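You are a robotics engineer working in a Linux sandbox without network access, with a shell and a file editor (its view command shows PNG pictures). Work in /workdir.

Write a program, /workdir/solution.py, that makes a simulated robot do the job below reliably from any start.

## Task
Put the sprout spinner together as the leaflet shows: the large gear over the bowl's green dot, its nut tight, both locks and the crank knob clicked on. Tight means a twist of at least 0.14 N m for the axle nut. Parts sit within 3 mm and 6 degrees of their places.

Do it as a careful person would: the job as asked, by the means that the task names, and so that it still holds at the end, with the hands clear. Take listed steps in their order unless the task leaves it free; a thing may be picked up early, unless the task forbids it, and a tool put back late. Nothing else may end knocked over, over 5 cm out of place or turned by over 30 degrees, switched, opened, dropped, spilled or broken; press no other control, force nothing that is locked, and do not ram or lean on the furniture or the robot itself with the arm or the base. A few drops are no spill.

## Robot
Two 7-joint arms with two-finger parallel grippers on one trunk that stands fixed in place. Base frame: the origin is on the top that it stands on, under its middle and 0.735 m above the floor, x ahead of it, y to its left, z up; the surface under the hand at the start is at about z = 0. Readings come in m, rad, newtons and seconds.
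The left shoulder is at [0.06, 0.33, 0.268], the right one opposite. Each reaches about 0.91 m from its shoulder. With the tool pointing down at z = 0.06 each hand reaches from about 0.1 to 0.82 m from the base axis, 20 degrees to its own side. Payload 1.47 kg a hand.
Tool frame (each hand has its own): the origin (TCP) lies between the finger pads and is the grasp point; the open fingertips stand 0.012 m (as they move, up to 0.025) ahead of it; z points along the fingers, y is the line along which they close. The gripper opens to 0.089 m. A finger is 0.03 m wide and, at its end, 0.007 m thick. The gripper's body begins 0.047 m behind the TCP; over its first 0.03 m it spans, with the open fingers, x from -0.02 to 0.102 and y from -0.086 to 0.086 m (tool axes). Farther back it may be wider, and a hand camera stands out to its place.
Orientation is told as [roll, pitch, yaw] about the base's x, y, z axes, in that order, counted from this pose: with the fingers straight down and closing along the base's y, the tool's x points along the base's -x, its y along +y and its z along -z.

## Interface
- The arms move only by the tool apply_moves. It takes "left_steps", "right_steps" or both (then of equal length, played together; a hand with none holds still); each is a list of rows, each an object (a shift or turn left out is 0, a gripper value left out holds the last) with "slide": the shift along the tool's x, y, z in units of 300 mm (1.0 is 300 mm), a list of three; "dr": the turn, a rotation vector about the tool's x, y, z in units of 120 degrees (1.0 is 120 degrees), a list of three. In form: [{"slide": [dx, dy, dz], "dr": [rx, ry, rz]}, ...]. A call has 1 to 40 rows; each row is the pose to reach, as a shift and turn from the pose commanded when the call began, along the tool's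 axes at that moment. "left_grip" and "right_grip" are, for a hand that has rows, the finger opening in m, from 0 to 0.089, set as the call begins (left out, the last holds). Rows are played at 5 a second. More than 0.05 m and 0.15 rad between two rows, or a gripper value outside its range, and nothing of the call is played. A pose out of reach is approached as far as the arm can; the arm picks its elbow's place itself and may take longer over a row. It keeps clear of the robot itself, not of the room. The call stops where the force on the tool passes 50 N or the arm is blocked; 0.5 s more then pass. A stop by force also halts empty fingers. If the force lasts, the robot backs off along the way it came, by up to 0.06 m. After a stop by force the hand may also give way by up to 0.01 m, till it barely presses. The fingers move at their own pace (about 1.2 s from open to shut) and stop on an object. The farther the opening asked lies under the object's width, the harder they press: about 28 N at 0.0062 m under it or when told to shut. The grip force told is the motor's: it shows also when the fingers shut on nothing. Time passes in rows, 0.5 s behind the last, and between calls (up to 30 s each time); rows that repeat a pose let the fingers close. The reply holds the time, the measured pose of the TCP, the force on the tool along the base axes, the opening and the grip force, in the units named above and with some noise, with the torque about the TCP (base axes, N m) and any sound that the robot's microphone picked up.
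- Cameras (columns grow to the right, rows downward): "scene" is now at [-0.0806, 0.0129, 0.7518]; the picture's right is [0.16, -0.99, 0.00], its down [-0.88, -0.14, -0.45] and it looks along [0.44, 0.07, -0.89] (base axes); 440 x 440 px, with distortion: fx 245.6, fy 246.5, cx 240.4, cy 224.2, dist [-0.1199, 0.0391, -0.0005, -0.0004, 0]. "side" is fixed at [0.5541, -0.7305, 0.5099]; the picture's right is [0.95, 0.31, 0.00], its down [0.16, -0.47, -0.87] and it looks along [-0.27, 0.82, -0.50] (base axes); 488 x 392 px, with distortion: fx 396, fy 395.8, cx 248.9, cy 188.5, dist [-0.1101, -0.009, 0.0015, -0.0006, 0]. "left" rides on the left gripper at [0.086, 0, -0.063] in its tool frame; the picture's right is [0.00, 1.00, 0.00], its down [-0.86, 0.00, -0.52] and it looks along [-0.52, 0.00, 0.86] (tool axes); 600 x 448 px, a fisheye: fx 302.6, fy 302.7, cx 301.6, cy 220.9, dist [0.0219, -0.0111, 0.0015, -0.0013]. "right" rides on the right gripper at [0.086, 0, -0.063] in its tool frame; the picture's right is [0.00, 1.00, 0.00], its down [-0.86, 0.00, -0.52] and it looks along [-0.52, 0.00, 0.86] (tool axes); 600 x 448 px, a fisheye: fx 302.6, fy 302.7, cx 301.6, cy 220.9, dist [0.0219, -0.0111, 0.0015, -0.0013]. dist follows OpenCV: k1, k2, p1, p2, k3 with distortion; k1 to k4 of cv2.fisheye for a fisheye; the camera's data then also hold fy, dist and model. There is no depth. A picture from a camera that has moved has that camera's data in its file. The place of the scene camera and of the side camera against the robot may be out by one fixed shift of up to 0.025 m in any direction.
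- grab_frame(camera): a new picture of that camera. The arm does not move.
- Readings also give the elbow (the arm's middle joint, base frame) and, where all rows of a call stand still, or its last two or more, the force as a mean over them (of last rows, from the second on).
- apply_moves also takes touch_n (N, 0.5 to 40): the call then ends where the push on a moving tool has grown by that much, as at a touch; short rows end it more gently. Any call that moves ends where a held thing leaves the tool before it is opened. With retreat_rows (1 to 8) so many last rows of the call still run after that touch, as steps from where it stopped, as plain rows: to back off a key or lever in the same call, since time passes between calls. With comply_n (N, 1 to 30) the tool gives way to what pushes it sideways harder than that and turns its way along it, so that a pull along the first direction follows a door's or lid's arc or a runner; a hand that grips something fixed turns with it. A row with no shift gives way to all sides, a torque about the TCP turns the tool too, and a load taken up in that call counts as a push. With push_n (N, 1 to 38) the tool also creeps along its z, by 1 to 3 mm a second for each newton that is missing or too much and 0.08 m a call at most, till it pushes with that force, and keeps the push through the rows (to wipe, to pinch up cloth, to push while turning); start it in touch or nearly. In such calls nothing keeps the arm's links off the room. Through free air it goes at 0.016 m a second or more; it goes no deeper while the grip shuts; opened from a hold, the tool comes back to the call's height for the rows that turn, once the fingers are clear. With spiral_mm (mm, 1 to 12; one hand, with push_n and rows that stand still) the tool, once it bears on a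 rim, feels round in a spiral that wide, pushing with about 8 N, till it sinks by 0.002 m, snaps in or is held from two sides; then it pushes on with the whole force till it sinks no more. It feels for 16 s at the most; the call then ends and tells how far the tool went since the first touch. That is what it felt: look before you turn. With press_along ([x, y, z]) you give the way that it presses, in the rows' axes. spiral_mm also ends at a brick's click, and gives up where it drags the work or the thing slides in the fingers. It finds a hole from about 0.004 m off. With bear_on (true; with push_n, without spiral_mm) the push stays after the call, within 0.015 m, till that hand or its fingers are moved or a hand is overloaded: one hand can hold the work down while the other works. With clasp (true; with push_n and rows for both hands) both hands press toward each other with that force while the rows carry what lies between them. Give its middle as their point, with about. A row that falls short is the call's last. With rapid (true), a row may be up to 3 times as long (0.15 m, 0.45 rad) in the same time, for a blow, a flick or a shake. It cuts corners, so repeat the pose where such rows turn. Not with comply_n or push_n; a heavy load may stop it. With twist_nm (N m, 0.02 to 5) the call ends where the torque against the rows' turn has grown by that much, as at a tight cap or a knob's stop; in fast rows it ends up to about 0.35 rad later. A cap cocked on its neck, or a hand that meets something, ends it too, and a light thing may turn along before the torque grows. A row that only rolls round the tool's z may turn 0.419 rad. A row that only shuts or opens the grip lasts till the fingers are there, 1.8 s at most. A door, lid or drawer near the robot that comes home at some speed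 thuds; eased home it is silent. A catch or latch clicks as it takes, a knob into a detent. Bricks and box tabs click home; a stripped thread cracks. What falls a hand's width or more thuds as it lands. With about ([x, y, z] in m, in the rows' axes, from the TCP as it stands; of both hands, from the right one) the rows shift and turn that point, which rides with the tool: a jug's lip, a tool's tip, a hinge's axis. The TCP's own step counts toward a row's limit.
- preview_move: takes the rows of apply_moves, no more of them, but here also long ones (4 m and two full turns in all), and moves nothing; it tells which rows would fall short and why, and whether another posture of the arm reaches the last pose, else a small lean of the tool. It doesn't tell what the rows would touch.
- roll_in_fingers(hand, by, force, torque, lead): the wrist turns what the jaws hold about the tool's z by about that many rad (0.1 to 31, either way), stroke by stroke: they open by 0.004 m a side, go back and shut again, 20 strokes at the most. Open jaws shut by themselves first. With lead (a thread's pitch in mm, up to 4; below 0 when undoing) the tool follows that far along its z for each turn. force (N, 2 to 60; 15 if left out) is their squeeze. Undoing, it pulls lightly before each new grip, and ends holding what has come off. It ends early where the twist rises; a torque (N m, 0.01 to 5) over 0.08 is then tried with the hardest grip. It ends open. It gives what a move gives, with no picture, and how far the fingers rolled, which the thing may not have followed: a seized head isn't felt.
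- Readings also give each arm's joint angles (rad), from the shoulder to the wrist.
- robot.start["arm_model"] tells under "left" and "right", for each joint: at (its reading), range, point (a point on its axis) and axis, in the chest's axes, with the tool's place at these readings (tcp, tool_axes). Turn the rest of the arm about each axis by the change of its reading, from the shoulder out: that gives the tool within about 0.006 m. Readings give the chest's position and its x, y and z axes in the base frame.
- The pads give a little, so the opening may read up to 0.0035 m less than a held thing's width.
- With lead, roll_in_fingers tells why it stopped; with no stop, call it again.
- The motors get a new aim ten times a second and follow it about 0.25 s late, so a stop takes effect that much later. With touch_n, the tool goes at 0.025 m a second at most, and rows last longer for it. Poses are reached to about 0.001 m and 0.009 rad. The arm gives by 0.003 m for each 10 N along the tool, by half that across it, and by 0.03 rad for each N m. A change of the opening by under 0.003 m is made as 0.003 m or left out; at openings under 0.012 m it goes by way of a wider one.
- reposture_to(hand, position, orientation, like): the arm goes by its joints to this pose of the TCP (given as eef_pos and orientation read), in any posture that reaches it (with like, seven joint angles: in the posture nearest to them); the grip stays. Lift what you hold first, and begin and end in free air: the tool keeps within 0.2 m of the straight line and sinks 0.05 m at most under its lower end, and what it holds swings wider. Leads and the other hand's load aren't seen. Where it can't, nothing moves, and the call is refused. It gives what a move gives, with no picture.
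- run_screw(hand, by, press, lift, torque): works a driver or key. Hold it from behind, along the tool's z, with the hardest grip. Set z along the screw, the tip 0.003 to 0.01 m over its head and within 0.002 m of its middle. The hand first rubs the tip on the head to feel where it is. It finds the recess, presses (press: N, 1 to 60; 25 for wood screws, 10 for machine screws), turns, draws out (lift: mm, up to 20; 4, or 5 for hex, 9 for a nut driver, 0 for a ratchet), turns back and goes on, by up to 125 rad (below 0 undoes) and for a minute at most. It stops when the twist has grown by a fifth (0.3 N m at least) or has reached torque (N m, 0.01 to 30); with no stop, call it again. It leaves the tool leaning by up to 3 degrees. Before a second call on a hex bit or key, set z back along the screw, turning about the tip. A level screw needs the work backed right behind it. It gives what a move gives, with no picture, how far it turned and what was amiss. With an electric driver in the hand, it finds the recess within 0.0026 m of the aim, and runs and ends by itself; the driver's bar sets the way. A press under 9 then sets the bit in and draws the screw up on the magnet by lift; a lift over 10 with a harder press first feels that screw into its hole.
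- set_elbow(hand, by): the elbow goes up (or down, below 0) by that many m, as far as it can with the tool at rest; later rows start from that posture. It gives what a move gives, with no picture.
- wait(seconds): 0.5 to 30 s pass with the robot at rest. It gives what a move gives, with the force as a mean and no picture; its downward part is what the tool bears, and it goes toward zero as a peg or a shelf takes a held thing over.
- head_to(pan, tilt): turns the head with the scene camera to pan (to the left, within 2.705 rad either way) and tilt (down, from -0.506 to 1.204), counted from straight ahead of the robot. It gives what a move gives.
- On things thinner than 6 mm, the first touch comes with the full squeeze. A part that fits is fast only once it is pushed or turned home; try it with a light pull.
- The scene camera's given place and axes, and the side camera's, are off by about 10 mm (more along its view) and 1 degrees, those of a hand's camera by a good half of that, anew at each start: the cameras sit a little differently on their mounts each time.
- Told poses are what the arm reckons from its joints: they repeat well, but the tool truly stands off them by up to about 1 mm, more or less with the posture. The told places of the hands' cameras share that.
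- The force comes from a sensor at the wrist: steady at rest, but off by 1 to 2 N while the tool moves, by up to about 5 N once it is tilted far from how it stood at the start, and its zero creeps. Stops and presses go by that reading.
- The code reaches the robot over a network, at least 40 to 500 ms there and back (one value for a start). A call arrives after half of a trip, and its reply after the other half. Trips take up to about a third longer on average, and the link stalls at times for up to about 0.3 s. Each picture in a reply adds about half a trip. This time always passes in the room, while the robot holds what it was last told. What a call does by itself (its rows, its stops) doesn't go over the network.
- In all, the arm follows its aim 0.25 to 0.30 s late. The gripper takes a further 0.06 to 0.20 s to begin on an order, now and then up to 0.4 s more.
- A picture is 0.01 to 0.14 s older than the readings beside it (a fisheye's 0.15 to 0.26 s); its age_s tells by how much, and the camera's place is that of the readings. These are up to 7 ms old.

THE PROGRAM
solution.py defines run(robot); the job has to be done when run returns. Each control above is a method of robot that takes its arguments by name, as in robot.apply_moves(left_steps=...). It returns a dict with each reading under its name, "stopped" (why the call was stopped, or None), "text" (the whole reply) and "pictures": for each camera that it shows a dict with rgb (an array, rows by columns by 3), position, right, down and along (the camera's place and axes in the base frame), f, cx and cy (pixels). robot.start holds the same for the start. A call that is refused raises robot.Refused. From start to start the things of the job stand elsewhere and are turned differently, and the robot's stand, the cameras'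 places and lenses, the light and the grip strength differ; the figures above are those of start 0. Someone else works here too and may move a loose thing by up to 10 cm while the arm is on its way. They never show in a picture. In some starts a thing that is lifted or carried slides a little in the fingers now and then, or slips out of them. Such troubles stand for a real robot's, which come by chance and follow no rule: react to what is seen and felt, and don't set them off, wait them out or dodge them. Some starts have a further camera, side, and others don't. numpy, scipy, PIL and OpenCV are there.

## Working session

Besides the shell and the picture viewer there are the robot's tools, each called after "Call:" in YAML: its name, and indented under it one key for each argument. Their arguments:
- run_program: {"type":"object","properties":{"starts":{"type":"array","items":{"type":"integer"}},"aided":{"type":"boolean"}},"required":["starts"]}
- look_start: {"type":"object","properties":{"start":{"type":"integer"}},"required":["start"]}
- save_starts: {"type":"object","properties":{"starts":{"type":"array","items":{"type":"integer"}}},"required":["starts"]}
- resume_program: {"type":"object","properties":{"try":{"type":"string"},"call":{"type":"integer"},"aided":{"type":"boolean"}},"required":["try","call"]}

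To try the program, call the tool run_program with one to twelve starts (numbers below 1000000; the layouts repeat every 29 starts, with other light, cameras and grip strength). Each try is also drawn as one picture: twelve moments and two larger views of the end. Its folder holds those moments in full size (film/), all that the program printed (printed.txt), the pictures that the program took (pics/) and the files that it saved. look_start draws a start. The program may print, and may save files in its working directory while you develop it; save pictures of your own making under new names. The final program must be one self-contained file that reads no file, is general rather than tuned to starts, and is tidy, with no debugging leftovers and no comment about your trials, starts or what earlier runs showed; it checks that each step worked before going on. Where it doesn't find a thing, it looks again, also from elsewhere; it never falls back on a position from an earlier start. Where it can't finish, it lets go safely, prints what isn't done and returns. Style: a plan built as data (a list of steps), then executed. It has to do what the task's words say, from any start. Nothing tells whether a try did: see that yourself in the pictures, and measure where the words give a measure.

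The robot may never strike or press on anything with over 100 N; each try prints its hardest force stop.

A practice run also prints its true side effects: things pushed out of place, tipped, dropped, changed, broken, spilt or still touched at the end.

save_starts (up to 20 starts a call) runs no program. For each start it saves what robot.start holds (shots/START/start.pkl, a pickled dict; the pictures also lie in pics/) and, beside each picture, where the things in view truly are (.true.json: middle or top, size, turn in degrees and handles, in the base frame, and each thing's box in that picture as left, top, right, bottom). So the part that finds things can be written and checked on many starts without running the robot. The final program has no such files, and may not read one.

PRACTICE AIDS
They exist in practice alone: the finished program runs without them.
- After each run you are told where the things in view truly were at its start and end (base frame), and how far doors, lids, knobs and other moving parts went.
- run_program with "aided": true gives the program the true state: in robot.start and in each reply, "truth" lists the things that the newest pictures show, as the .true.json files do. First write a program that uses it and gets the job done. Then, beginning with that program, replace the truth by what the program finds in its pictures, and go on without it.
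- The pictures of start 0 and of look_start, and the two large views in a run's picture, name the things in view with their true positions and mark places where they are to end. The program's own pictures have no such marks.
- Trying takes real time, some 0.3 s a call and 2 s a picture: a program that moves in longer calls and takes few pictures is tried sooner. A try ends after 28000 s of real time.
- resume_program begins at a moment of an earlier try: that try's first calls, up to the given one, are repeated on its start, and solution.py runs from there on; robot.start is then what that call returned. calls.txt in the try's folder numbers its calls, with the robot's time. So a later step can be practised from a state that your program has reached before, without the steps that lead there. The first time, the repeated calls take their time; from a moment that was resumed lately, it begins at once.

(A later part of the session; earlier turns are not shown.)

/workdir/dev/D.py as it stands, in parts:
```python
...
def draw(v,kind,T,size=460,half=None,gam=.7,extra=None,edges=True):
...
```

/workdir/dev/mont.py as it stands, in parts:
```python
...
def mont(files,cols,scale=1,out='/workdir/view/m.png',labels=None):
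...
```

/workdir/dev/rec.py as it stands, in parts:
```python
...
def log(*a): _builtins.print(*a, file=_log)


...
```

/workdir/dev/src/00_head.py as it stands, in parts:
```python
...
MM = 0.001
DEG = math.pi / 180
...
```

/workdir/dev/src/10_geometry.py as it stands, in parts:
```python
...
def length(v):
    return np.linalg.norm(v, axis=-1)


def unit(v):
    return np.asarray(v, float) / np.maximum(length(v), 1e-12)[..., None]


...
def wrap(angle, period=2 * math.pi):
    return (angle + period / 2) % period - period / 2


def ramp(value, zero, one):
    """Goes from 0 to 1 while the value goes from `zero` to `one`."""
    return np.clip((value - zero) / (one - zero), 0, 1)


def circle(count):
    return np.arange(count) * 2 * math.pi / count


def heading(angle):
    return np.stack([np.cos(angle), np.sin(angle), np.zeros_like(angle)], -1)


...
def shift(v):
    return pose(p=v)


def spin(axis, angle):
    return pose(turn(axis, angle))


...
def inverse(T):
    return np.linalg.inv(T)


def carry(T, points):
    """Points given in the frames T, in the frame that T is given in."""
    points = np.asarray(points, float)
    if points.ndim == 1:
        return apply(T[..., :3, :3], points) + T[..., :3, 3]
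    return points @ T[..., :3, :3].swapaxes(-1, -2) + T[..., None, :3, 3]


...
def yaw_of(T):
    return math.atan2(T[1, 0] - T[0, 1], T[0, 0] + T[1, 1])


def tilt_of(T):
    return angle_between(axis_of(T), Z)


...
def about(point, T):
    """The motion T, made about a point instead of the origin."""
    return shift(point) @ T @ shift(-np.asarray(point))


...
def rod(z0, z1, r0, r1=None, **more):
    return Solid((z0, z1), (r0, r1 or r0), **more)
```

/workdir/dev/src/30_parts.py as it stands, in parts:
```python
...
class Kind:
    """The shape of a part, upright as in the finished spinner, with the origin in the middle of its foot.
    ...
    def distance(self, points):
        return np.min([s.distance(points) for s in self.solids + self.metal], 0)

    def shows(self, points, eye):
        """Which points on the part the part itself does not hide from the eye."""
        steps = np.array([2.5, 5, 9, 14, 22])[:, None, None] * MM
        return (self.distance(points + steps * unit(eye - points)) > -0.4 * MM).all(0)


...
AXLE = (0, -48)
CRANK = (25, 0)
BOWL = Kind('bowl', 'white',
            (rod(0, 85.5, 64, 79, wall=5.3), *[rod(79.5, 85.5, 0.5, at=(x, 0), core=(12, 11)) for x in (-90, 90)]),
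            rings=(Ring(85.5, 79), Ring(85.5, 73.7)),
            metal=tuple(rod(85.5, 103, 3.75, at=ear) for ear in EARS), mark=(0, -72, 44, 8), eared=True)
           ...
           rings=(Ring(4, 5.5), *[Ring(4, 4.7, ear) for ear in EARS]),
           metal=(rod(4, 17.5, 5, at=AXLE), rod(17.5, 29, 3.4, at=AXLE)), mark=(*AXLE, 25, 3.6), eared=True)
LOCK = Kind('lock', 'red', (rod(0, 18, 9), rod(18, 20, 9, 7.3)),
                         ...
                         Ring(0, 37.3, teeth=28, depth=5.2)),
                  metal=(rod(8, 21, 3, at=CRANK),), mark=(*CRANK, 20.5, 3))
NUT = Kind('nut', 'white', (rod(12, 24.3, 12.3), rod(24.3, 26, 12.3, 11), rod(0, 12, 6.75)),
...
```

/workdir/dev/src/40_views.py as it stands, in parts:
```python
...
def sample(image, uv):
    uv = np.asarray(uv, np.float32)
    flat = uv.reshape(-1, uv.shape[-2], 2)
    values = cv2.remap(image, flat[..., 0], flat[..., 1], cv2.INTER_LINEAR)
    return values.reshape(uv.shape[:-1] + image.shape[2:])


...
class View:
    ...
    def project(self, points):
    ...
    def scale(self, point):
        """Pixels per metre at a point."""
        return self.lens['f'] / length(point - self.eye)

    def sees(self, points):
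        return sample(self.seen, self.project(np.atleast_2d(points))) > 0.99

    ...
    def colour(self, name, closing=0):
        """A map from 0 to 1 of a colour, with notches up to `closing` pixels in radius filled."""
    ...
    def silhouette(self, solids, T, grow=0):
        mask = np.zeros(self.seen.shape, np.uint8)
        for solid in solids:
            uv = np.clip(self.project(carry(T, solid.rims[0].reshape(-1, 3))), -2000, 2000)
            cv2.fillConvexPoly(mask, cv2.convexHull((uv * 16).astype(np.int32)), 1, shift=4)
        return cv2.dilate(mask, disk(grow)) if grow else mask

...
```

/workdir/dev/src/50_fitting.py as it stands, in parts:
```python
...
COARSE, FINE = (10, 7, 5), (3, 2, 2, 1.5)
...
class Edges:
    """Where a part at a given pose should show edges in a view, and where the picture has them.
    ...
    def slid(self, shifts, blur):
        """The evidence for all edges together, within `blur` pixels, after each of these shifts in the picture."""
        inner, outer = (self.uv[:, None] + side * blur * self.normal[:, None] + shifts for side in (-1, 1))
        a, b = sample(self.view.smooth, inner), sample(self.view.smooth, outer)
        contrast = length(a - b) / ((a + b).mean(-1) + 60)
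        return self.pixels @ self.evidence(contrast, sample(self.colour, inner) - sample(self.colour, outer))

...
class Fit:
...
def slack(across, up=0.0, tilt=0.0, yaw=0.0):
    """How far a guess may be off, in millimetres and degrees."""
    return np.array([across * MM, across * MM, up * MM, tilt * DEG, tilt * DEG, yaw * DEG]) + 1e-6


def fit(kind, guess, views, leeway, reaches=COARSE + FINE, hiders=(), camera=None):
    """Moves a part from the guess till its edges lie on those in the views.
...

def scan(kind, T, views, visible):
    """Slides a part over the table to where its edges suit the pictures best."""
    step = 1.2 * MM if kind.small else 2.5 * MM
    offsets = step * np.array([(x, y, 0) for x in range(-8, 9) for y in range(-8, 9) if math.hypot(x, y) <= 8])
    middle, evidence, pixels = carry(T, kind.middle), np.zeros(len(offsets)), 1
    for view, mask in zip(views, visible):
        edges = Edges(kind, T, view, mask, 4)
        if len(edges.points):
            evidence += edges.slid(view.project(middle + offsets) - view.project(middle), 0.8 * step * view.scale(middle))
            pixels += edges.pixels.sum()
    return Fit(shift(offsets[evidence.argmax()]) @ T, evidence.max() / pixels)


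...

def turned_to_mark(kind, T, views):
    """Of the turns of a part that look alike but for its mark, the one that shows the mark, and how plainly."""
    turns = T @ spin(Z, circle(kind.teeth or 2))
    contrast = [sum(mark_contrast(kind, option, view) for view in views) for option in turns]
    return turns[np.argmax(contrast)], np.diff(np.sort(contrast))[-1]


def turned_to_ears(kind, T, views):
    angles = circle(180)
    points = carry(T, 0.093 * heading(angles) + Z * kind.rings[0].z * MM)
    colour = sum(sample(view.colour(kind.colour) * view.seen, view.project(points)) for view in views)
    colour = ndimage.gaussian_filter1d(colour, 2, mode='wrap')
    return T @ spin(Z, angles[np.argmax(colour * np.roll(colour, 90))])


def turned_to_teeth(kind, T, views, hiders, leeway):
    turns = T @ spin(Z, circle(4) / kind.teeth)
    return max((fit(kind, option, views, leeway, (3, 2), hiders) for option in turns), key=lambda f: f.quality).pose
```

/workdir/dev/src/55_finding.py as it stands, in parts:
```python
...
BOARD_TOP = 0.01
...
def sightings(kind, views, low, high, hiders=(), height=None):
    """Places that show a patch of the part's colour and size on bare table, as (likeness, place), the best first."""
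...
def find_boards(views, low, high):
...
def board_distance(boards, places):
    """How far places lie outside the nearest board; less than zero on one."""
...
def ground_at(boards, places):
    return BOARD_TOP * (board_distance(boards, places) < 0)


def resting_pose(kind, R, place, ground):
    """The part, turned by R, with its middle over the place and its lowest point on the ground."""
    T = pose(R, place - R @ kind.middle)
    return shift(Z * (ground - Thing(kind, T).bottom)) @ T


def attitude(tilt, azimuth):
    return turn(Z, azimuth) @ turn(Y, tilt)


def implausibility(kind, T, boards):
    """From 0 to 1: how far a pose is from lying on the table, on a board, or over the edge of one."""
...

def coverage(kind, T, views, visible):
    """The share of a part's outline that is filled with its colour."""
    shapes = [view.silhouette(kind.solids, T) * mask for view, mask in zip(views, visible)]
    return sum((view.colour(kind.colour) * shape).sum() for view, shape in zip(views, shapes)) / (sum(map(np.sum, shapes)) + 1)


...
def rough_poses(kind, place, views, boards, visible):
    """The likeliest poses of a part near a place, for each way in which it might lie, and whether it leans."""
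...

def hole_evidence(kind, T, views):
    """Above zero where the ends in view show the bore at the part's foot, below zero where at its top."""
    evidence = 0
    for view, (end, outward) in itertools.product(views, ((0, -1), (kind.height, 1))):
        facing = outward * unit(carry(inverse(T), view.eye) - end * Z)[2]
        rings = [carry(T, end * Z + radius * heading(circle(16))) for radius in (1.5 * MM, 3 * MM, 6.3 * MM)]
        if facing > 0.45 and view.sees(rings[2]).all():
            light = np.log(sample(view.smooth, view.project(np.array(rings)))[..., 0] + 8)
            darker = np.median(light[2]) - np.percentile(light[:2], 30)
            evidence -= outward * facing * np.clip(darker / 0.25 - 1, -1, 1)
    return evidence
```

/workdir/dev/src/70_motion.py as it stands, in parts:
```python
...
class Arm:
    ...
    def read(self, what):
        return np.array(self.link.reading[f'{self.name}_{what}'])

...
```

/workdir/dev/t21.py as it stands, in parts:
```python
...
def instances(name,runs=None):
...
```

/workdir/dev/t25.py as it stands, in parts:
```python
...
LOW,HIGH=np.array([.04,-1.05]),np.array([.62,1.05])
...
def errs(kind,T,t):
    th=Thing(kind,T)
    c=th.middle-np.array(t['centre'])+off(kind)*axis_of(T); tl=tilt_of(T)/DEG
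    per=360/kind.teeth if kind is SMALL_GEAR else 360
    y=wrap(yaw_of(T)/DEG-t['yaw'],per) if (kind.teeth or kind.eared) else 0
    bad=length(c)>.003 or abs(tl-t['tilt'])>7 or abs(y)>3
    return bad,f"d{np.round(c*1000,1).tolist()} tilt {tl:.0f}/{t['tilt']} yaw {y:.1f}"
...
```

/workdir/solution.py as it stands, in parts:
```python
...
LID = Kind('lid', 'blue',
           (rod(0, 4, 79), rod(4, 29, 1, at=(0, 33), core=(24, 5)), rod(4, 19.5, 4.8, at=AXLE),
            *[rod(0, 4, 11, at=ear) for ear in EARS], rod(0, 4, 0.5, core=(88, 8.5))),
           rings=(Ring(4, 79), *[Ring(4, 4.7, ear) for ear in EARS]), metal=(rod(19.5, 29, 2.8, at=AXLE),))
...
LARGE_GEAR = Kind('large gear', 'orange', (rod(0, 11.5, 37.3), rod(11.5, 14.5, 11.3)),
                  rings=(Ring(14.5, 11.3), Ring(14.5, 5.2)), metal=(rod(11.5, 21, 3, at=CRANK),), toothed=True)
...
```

View /workdir/view/m.png

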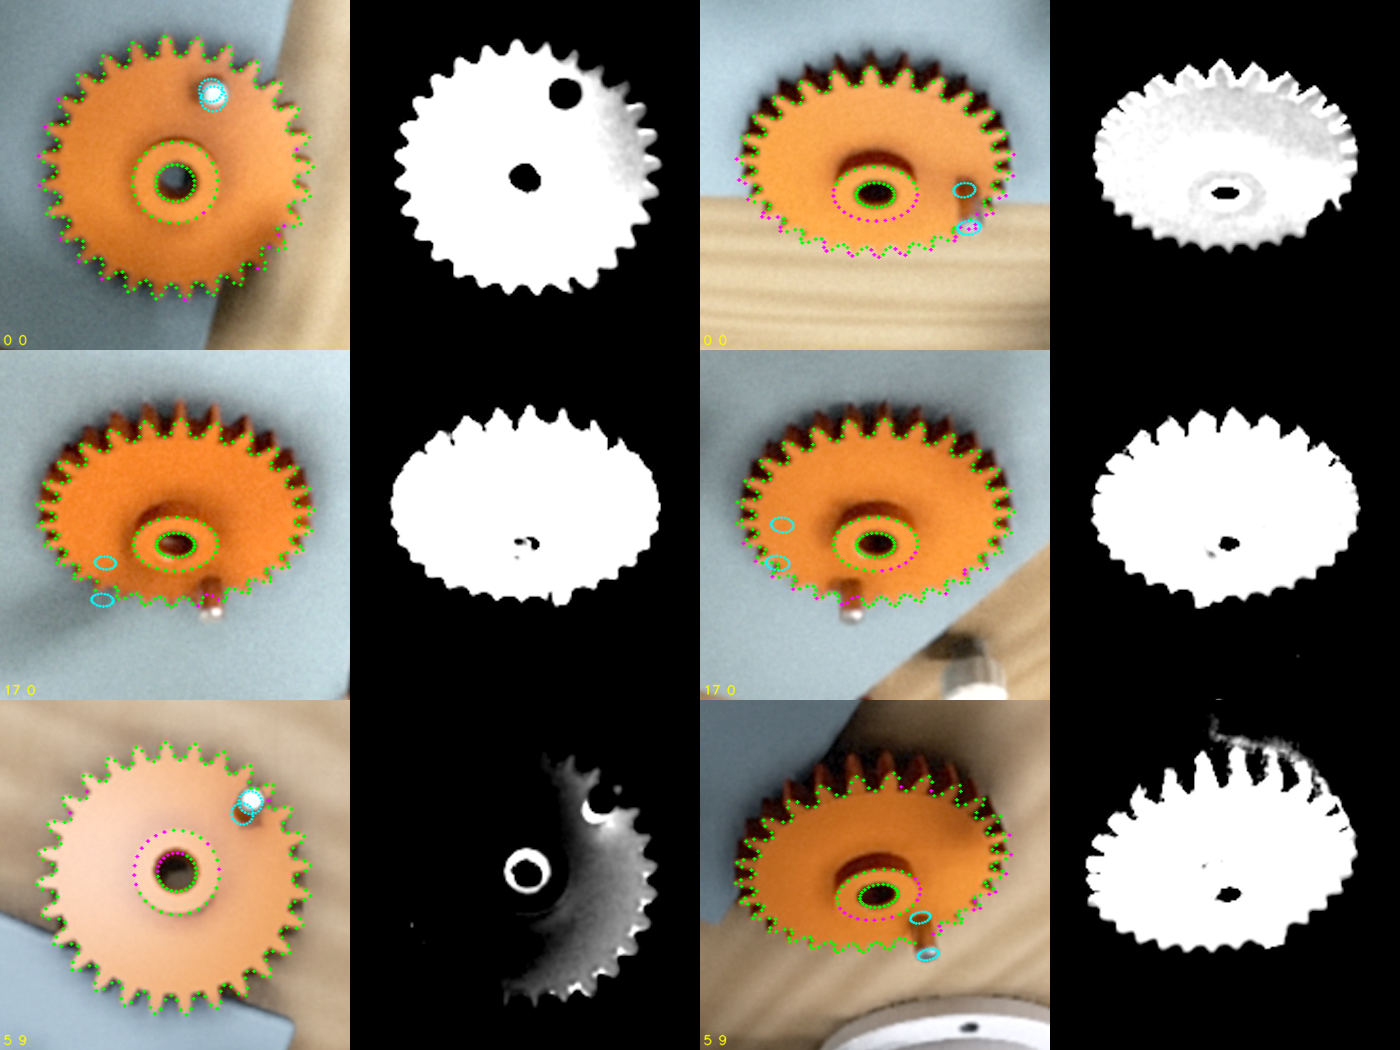

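```bash
cd /workdir/dev; cat > t30.py <<'E'
from t25 import *
k=LARGE_GEAR
for r,t,vs in instances('large gear',[0,6]):
    B=find_boards(r.survey,LOW,HIGH); c=np.array(t['centre']); vs=vs[:2]
    S=sightings(k,vs,c-.12,c+.12,height=c[2]+.003); S.sort(key=lambda s:length(s[1]-c)); print((S[0][1]-c)*1000)
    vis=[v.seen for v in vs]
    for g,l in rough_poses(k,S[0][1],vs,B,vis):
        if tilt_of(g)>1: continue
        loose = slack(3, 3 * l, 10 * l, 10); T=fit(k,g,vs,loose,(8,6,4)).pose
        print(l,errs(k,g,t)[1],'->',errs(k,T,t)[1],[round(fit(k,o,vs,loose/3,(3,2)).quality,2) for o in T@spin(Z,circle(4)/28)])
E
python3 t30.py
```

```text
[8. 0. 3.]
False d[0.5, 2.5, -10.5] tilt 0/0 yaw 102.0 -> d[0.4, 3.5, -10.5] tilt 0/0 yaw 121.4 [np.float64(0.22), np.float64(0.22), np.float64(0.27), np.float64(0.23)]
True d[0.5, 2.5, -10.5] tilt 0/0 yaw 102.0 -> d[0.5, 2.3, -6.8] tilt 4/0 yaw 110.1 [np.float64(0.3), np.float64(0.27), np.float64(0.37), np.float64(0.25)]
False d[0.5, 0.0, -0.5] tilt 0/0 yaw 102.0 -> d[-2.0, -0.2, -0.5] tilt 0/0 yaw 98.4 [np.float64(0.22), np.float64(0.24), np.float64(0.2), np.float64(0.26)]
True d[0.5, 0.0, -0.5] tilt 0/0 yaw 102.0 -> d[-2.8, 0.3, -2.3] tilt 9/0 yaw 94.9 [np.float64(0.24), np.float64(0.23), np.float64(0.24), np.float64(0.2)]
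[12.  0.  3.]
False d[7.0, 0.0, -0.5] tilt 0/0 yaw 93.0 -> d[6.2, -0.6, -0.5] tilt 0/0 yaw 93.1 [np.float64(0.3), np.float64(0.28), np.float64(0.31), np.float64(0.22)]
True d[7.0, 0.0, -0.5] tilt 0/0 yaw 93.0 -> d[-1.3, -0.3, -4.4] tilt 2/0 yaw 87.5 [np.float64(0.39), np.float64(0.43), np.float64(0.32), np.float64(0.27)]
```

```bash
cd /workdir/dev; python3 - <<'E'
p='src/50_fitting.py'; s=open(p).read()
i=s.index('def scan('); j=s.index('def turned_to_mark(')
s=s[:i]+'''def scan(kind, guesses, views, visible, step, reach=4):
    """Slides each guess over the table, by up to eight steps, and gives the pose whose edges suit the pictures best."""
    offsets = step * np.array([(x, y, 0) for x in range(-8, 9) for y in range(-8, 9) if math.hypot(x, y) <= 8])
    best = Fit(guesses[0])
    for T in guesses:
        middle, evidence, pixels = carry(T, kind.middle), np.zeros(len(offsets)), 1
        for view, mask in zip(views, visible):
            edges = Edges(kind, T, view, mask, reach)
            if len(edges.points):
                shifts = view.project(middle + offsets) - view.project(middle)
                evidence += edges.slid(shifts, max(0.8 * step * view.scale(middle), 1))
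                pixels += edges.pixels.sum()
        if evidence.max() / pixels > best.quality:
            best = Fit(shift(offsets[evidence.argmax()]) @ T, evidence.max() / pixels)
    return best.pose


def mark_contrast(kind, T, view):
    """How much the spot where the part's mark should be differs from nearly all that lies round it."""
    centre, radius = np.array(kind.mark[:3]) * MM, kind.mark[3] * MM
    if not (view.sees(carry(T, centre))[0] and kind.shows(centre[None], carry(inverse(T), view.eye))[0]):
        return 0.0
    around = heading(circle(12))[:, :2] * radius * view.scale(carry(T, centre))
    inner, outer = (sample(view.smooth, view.project(carry(T, centre)) + k * around) for k in (0.35, 1.9))
    return np.percentile(length(np.log((inner.mean(0) + 20) / (outer + 20))), 25)


'''+s[j:]
s=s[:s.index('\n\ndef turned_to_teeth(')]
open(p,'w').write(s)
p='src/30_parts.py'; s=open(p).read()
s=s.replace("mark=(*AXLE, 25, 3.6)","mark=(*AXLE, 29, 3.4)").replace("mark=(*CRANK, 20.5, 3)","mark=(*CRANK, 21, 3)")
open(p,'w').write(s)
p='src/55_finding.py'; s=open(p).read()
i=s.index('def coverage('); j=s.index('def hole_evidence(')
s=s[:i]+'''def coverage(kind, T, view, visible):
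    """The share of a part's outline that is filled with its colour."""
    shape = view.silhouette(kind.solids, T) * visible
    return (view.colour(kind.colour) * shape).sum() / (shape.sum() + 30)


def refine(kind, T, views, hiders, leaning):
    """A close fit from a rough one, with the part turned the right way about its axis."""
    loose = slack(3, 3 * leaning, 10 * leaning, 10)
    if kind.eared:
        T = turned_to_ears(kind, T, views)
    if kind is not LARGE_GEAR:
        T = fit(kind, T, views, loose, (4, 4) if kind.small else (8, 6, 4), hiders).pose
    if kind.teeth:
        T = scan(kind, T @ spin(Z, circle(5) / kind.teeth), views, [view.visible(hiders) for view in views], 0.8 * MM, 3)
    found = fit(kind, T, views, loose, (3, *FINE), hiders)
    if kind.mark:
        found.pose = turned_to_mark(kind, found.pose, views)[0]
    return found


def rough_poses(kind, place, views, boards, visible):
    """The likeliest poses of a part near a place, for each way in which it might lie, and whether it leans."""
    step = (1.2 if kind.small else 2.5) * MM

    def best(tilts, azimuths, ground):
        return scan(kind, [resting_pose(kind, attitude(tilt * DEG, azimuth), place, ground)
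                           for tilt in tilts for azimuth in azimuths], views, visible, step)

    by_edge = abs(board_distance(boards, place)) < kind.extent + 0.012
    for ground in (0, BOARD_TOP) if by_edge else (ground_at(boards, place),):
        level = [best([tilt], [0], ground) for tilt in ([0] if kind is BOWL else [0, 180])]
        if kind.small:
            lying = best([90], circle(24), ground)
            level += [lying, scan(kind, [lying @ about(kind.middle, spin(X, math.pi))], views, visible, step)]
        yield from itertools.product(level, (False, True))
    if by_edge and kind.small:
        yield from ((best(tilts, circle(12), 0), True) for tilts in ((25, 45), (135, 155), (75,), (105,)))
    elif by_edge:
        away = circle(24)[np.argmax(board_distance(boards, place + 0.01 * heading(circle(24))))]
        yield from ((best([tilt * 0.037 / kind.radius], [away], 0), True) for tilt in (9, 14))


def recognise(kind, place, views, boards, hiders=()):
    """The best fit of a part near a place. Its quality also counts its colour and how it is supported."""
    visible, fits = [view.visible(hiders) for view in views], []
    for guess, leaning in rough_poses(kind, place, views, boards, visible):
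        found = refine(kind, guess, views, hiders, leaning)
        filled = max(coverage(kind, found.pose, view, mask) for view, mask in zip(views, visible))
        found.q, found.cov, found.lean = found.quality, filled, leaning
        found.quality *= (0.5 + 0.5 * ramp(filled, 0.2, 0.6)) * (1 - 0.12 * leaning)
        found.quality *= 1 - 0.4 * implausibility(kind, found.pose, boards)
        fits.append(found)
    return sorted(fits, key=lambda found: -found.quality)


'''+s[j:]
open(p,'w').write(s)
E
(python3 t25.py 2 'small gear' 'spinner lid' > /tmp/a.txt 2>&1 &  python3 t25.py 2 'large gear' 'drive disc' 'spinner basket' > /tmp/b.txt 2>&1; wait); cut -c1-130 /tmp/a.txt /tmp/b.txt | head -50
```

```text
2 BAD d[0.2, 1.1, -3.2] tilt 1/0 yaw 0.1  1L q0.49 m0.41 | 0 q0.40 m0.40 | 180 q0.27 m0.27 | 168L q0.35 m0.26
7 BAD d[0.9, -0.3, 0.7] tilt 29/29 yaw 3.3  29L q0.64 m0.56 | 180 q0.34 m0.34 | 168L q0.35 m0.30 | 90 q0.30 m0.30
7 BAD d[1.0, -0.5, 1.0] tilt 29/29 yaw 3.4  29L q0.64 m0.57 | 174L q0.33 m0.29 | 180 q0.29 m0.29 | 90 q0.26 m0.26
small gear good 39 bad 3 rms [0.539 0.71  0.807] merit [0.411 0.448 0.553] cov [0.55  0.613 0.707] t 0.85
2 BAD d[-0.7, 0.1, 0.5] tilt 0/0 yaw 179.5  0 q0.64 m0.64 | 0L q0.66 m0.58 | 0L q0.66 m0.58 | 0L q0.66 m0.58
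0 BAD d[1.0, 0.3, 0.5] tilt 0/0 yaw 179.8  0 q0.62 m0.62 | 0L q0.65 m0.58 | 0L q0.65 m0.57 | 0L q0.65 m0.57
spinner lid good 43 bad 2 rms [0.714 0.727 0.496] merit [0.496 0.556 0.624] cov [0.724 0.894 0.966] t 0.73
2 BAD d[-1.4, -0.2, -0.6] tilt 9/9 yaw 90.0  9L q0.61 m0.54 | 9L q0.61 m0.54 | 0 q0.24 m0.24 | 3L q0.26 m0.23
3 BAD d[-0.4, 1.6, -0.2] tilt 14/14 yaw 166.9  14L q0.58 m0.51 | 10L q0.35 m0.23 | 0 q0.23 m0.23 | 180 q0.24 m0.22
3 BAD d[-0.6, 1.6, -0.4] tilt 14/14 yaw 179.7  14L q0.59 m0.52 | 10L q0.31 m0.28 | 2L q0.27 m0.24 | 0 q0.23 m0.23
3 BAD d[-0.5, 1.7, -0.3] tilt 14/14 yaw 166.9  14L q0.58 m0.51 | 8L q0.30 m0.25 | 180 q0.22 m0.20 | 0 q0.20 m0.20
6 BAD d[0.7, -0.5, -0.5] tilt 0/0 yaw 12.5  0 q0.65 m0.65 | 1L q0.67 m0.59 | 180 q0.15 m0.15 | 179L q0.15 m0.13
6 BAD d[0.7, -0.5, -0.5] tilt 0/0 yaw 12.4  0 q0.65 m0.65 | 0L q0.67 m0.59 | 7L q0.34 m0.18 | 1L q0.30 m0.16
0 BAD d[1.2, 0.6, -0.5] tilt 0/0 yaw 39.0  0 q0.59 m0.59 | 0L q0.61 m0.54 | 180 q0.25 m0.23 | 179L q0.25 m0.20
16 BAD d[-0.1, -0.9, -1.0] tilt 11/11 yaw -52.0  11L q0.70 m0.62 | 11L q0.70 m0.62 | 180 q0.29 m0.29 | 7L q0.31 m0.28
17 BAD d[1.1, 0.8, -0.5] tilt 0/0 yaw 63.9  0 q0.64 m0.64 | 0L q0.66 m0.58 | 180 q0.17 m0.17 | 179L q0.17 m0.15
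17 BAD d[1.0, 1.1, -0.5] tilt 0/0 yaw -103.0  0 q0.63 m0.63 | 0L q0.65 m0.57 | 180 q0.14 m0.14 | 178L q0.15 m0.13
17 BAD d[1.0, 1.0, -0.5] tilt 0/0 yaw 102.7  0 q0.60 m0.60 | 0L q0.65 m0.57 | 177L q0.16 m0.14 | 180 q0.13 m0.13
23 BAD d[-1.2, -0.2, -1.0] tilt 13/13 yaw 64.3  13L q0.66 m0.58 | 175L q0.37 m0.30 | 180 q0.28 m0.28 | 7L q0.39 m0.27
23 BAD d[-0.9, -0.4, -0.7] tilt 13/13 yaw 38.6  13L q0.65 m0.57 | 8L q0.41 m0.30 | 180 q0.30 m0.30 | 5L q0.33 m0.29
23 BAD d[-0.8, -0.4, -0.7] tilt 13/13 yaw 103.0  13L q0.64 m0.57 | 180 q0.33 m0.33 | 175L q0.37 m0.30 | 7L q0.44 m0.30
4 BAD d[0.2, 0.5, -0.7] tilt 9/8 yaw 77.1  9L q0.63 m0.56 | 9L q0.45 m0.39 | 0 q0.25 m0.25 | 180L q0.31 m0.24
7 BAD d[-0.2, -0.0, -0.9] tilt 11/11 yaw -25.9  11L q0.56 m0.49 | 11L q0.56 m0.49 | 180 q0.31 m0.31 | 177L q0.34 m0.29
7 BAD d[0.0, 0.2, -1.0] tilt 11/11 yaw -26.0  11L q0.67 m0.59 | 11L q0.67 m0.59 | 177L q0.32 m0.28 | 180 q0.27 m0.27
9 BAD d[0.7, 0.8, -1.0] tilt 12/12 yaw 140.7  12L q0.64 m0.57 | 180 q0.29 m0.29 | 10L q0.32 m0.28 | 177L q0.33 m0.27
9 BAD d[1.0, 0.4, -0.5] tilt 13/12 yaw 115.0  13L q0.63 m0.55 | 13L q0.63 m0.55 | 0 q0.26 m0.26 | 180 q0.25 m0.23
9 BAD d[1.0, 0.5, -0.8] tilt 12/12 yaw 179.4  12L q0.66 m0.58 | 12L q0.66 m0.58 | 180 q0.31 m0.31 | 177L q0.33 m0.28
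large gear good 25 bad 20 rms [0.77  0.803 0.715] merit [0.467 0.534 0.583] cov [0.594 0.75  0.813] t 0.85
drive disc good 45 bad 0 rms [0.579 0.836 0.854] merit [0.512 0.544 0.607] cov [0.739 0.923 0.985] t 0.49
spinner basket good 43 bad 0 rms [0.653 0.727 0.664] merit [0.335 0.386 0.447] cov [0.868 0.885 0.935] t 0.51
```

```bash
cd /workdir/dev; cat > t31.py <<'E'
from t25 import *
ims=[]
for name,k,ns in (('large gear',LARGE_GEAR,[3,6,17,23,9,7]),('spinner lid',LID,[0,2])):
  for r,t,vs in instances(name,ns):
    B=find_boards(r.survey,LOW,HIGH); c=np.array(t['centre'])
    T=recognise(k,c,vs,B)[0].pose; n=k.teeth or 2
    T=min(T@spin(Z,circle(n)),key=lambda T:abs(wrap(yaw_of(T)-t['yaw']*DEG)))
    for v in vs:
        P=Kind('p','white',(rod(0,16,8),)); Tp=T@shift(np.array([*k.mark[:2],k.mark[2]-14])*MM)
        im=draw(v,P,Tp,200,edges=False,extra=f'{r.n} el {math.asin(unit(v.eye-c)[2])/DEG:.0f} {mark_contrast(k,T,v):.2f}'); ims.append(im)
mont(ims,6)
E
python3 t31.py
```

```text
(no output)
```

View /workdir/view/m.png

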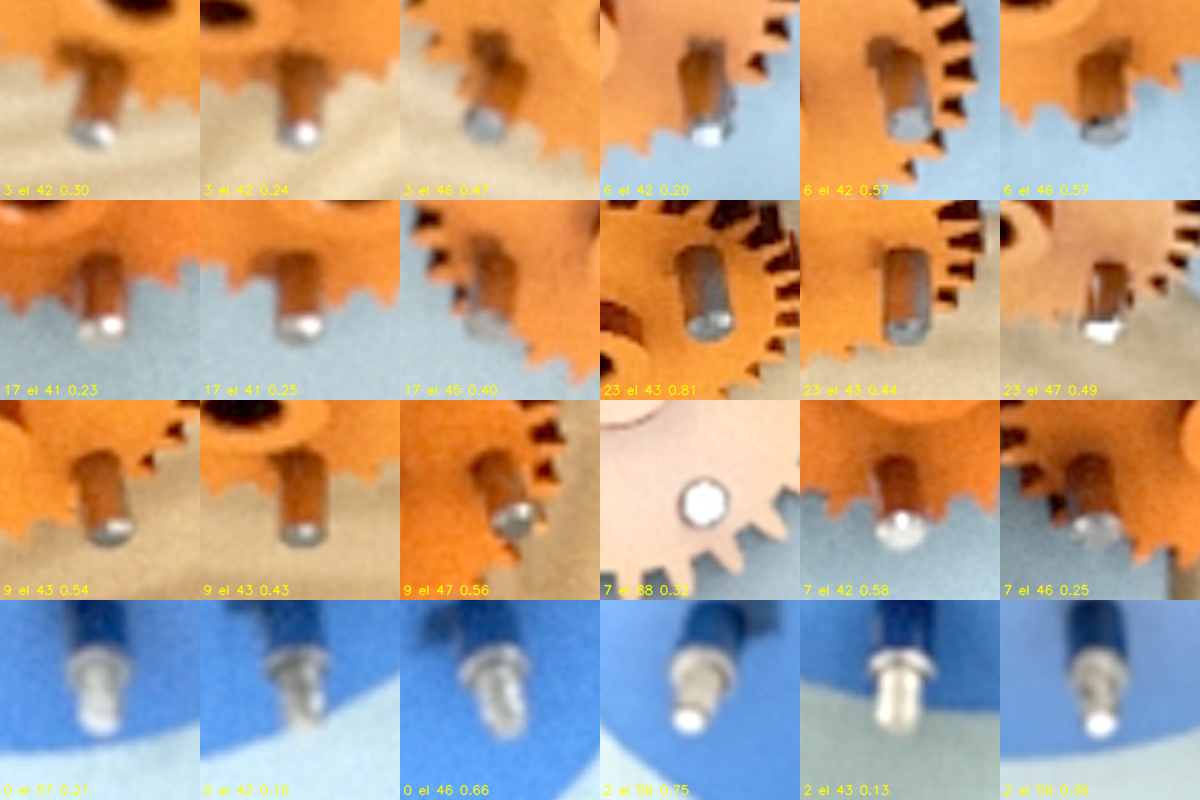

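```bash
cd /workdir/dev; python3 - <<'E'
p='src/30_parts.py'; s=open(p).read()
s=s.replace("mark=(*AXLE, 29, 3.4)","mark=(*AXLE, 19, 4.5)").replace("mark=(*CRANK, 21, 3)","mark=(*CRANK, 10, 2.8)")
s=s.replace('''        steps = np.array([2.5, 5, 9, 14, 22])[:, None, None] * MM
        return (self.distance(points + steps * unit(eye - points)) > -0.4 * MM).all(0)''','''        sight = points + np.array([2.5, 5, 9, 14, 22])[:, None, None] * MM * unit(eye - points)
        return np.all([solid.distance(sight) > -0.4 * MM for solid in self.solids], (0, 1))''')
open(p,'w').write(s)
p='src/50_fitting.py'; s=open(p).read()
s=s.replace("(outer + 20))), 25)","(outer + 20))), 35)")
open(p,'w').write(s)
E
(python3 t25.py 2 'spinner lid' > /tmp/a.txt 2>&1 &  python3 t25.py 2 'large gear' > /tmp/b.txt 2>&1; wait); cut -c1-130 /tmp/a.txt /tmp/b.txt | head -30
(python3 t25.py 1 'spinner lid' 'lid lock' 'axle nut'  'spinner basket' > /tmp/a.txt 2>&1 &  python3 t25.py 1 'large gear' 'black crank knob' 'small gear' 'drive disc' > /tmp/b.txt 2>&1; wait); cat /tmp/a.txt /tmp/b.txt | grep good
```

```text
spinner lid good 45 bad 0 rms [0.721 0.712 0.496] merit [0.496 0.557 0.624] cov [0.724 0.866 0.966] t 0.67
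3 BAD d[-0.6, 1.6, -0.4] tilt 14/14 yaw -13.2  14L q0.59 m0.52 | 10L q0.32 m0.28 | 2L q0.27 m0.24 | 0 q0.23 m0.23
12 BAD d[0.2, 0.4, -0.5] tilt 0/0 yaw 12.3  0 q0.61 m0.61 | 1L q0.63 m0.55 | 8L q0.27 m0.24 | 4L q0.24 m0.21
22 BAD d[0.0, -1.6, -0.5] tilt 0/0 yaw 13.2  0 q0.65 m0.65 | 1L q0.66 m0.58 | 180 q0.17 m0.17 | 178L q0.19 m0.17
4 BAD d[0.5, 0.2, -0.5] tilt 9/8 yaw -25.7  9L q0.64 m0.56 | 13L q0.27 m0.24 | 176L q0.27 m0.24 | 0 q0.22 m0.22
large gear good 41 bad 4 rms [0.829 0.781 0.724] merit [0.469 0.515 0.577] cov [0.594 0.748 0.809] t 0.84
spinner lid good 45 bad 0 rms [0.789 0.771 0.543] merit [0.386 0.541 0.641] cov [0.571 0.739 0.958] t 0.41
lid lock good 73 bad 5 rms [0.602 0.77  0.   ] merit [0.434 0.483 0.592] cov [0.424 0.683 0.838] t 0.44
axle nut good 43 bad 1 rms [0.601 0.895 0.251] merit [0.39  0.49  0.588] cov [0.699 0.755 0.851] t 0.41
spinner basket good 43 bad 1 rms [0.882 0.828 0.966] merit [0.345 0.418 0.496] cov [0.789 0.866 0.91 ] t 0.27
large gear good 36 bad 8 rms [0.899 0.978 1.09 ] merit [0.261 0.49  0.585] cov [0.105 0.469 0.765] t 0.49
black crank knob good 31 bad 11 rms [0.816 0.758 0.5  ] merit [0.347 0.407 0.523] cov [0.758 0.809 0.915] t 0.52
small gear good 39 bad 4 rms [0.562 0.776 0.575] merit [0.383 0.517 0.581] cov [0.342 0.553 0.651] t 0.46
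drive disc good 45 bad 0 rms [0.667 1.011 0.983] merit [0.509 0.547 0.612] cov [0.739 0.896 0.976] t 0.23
```

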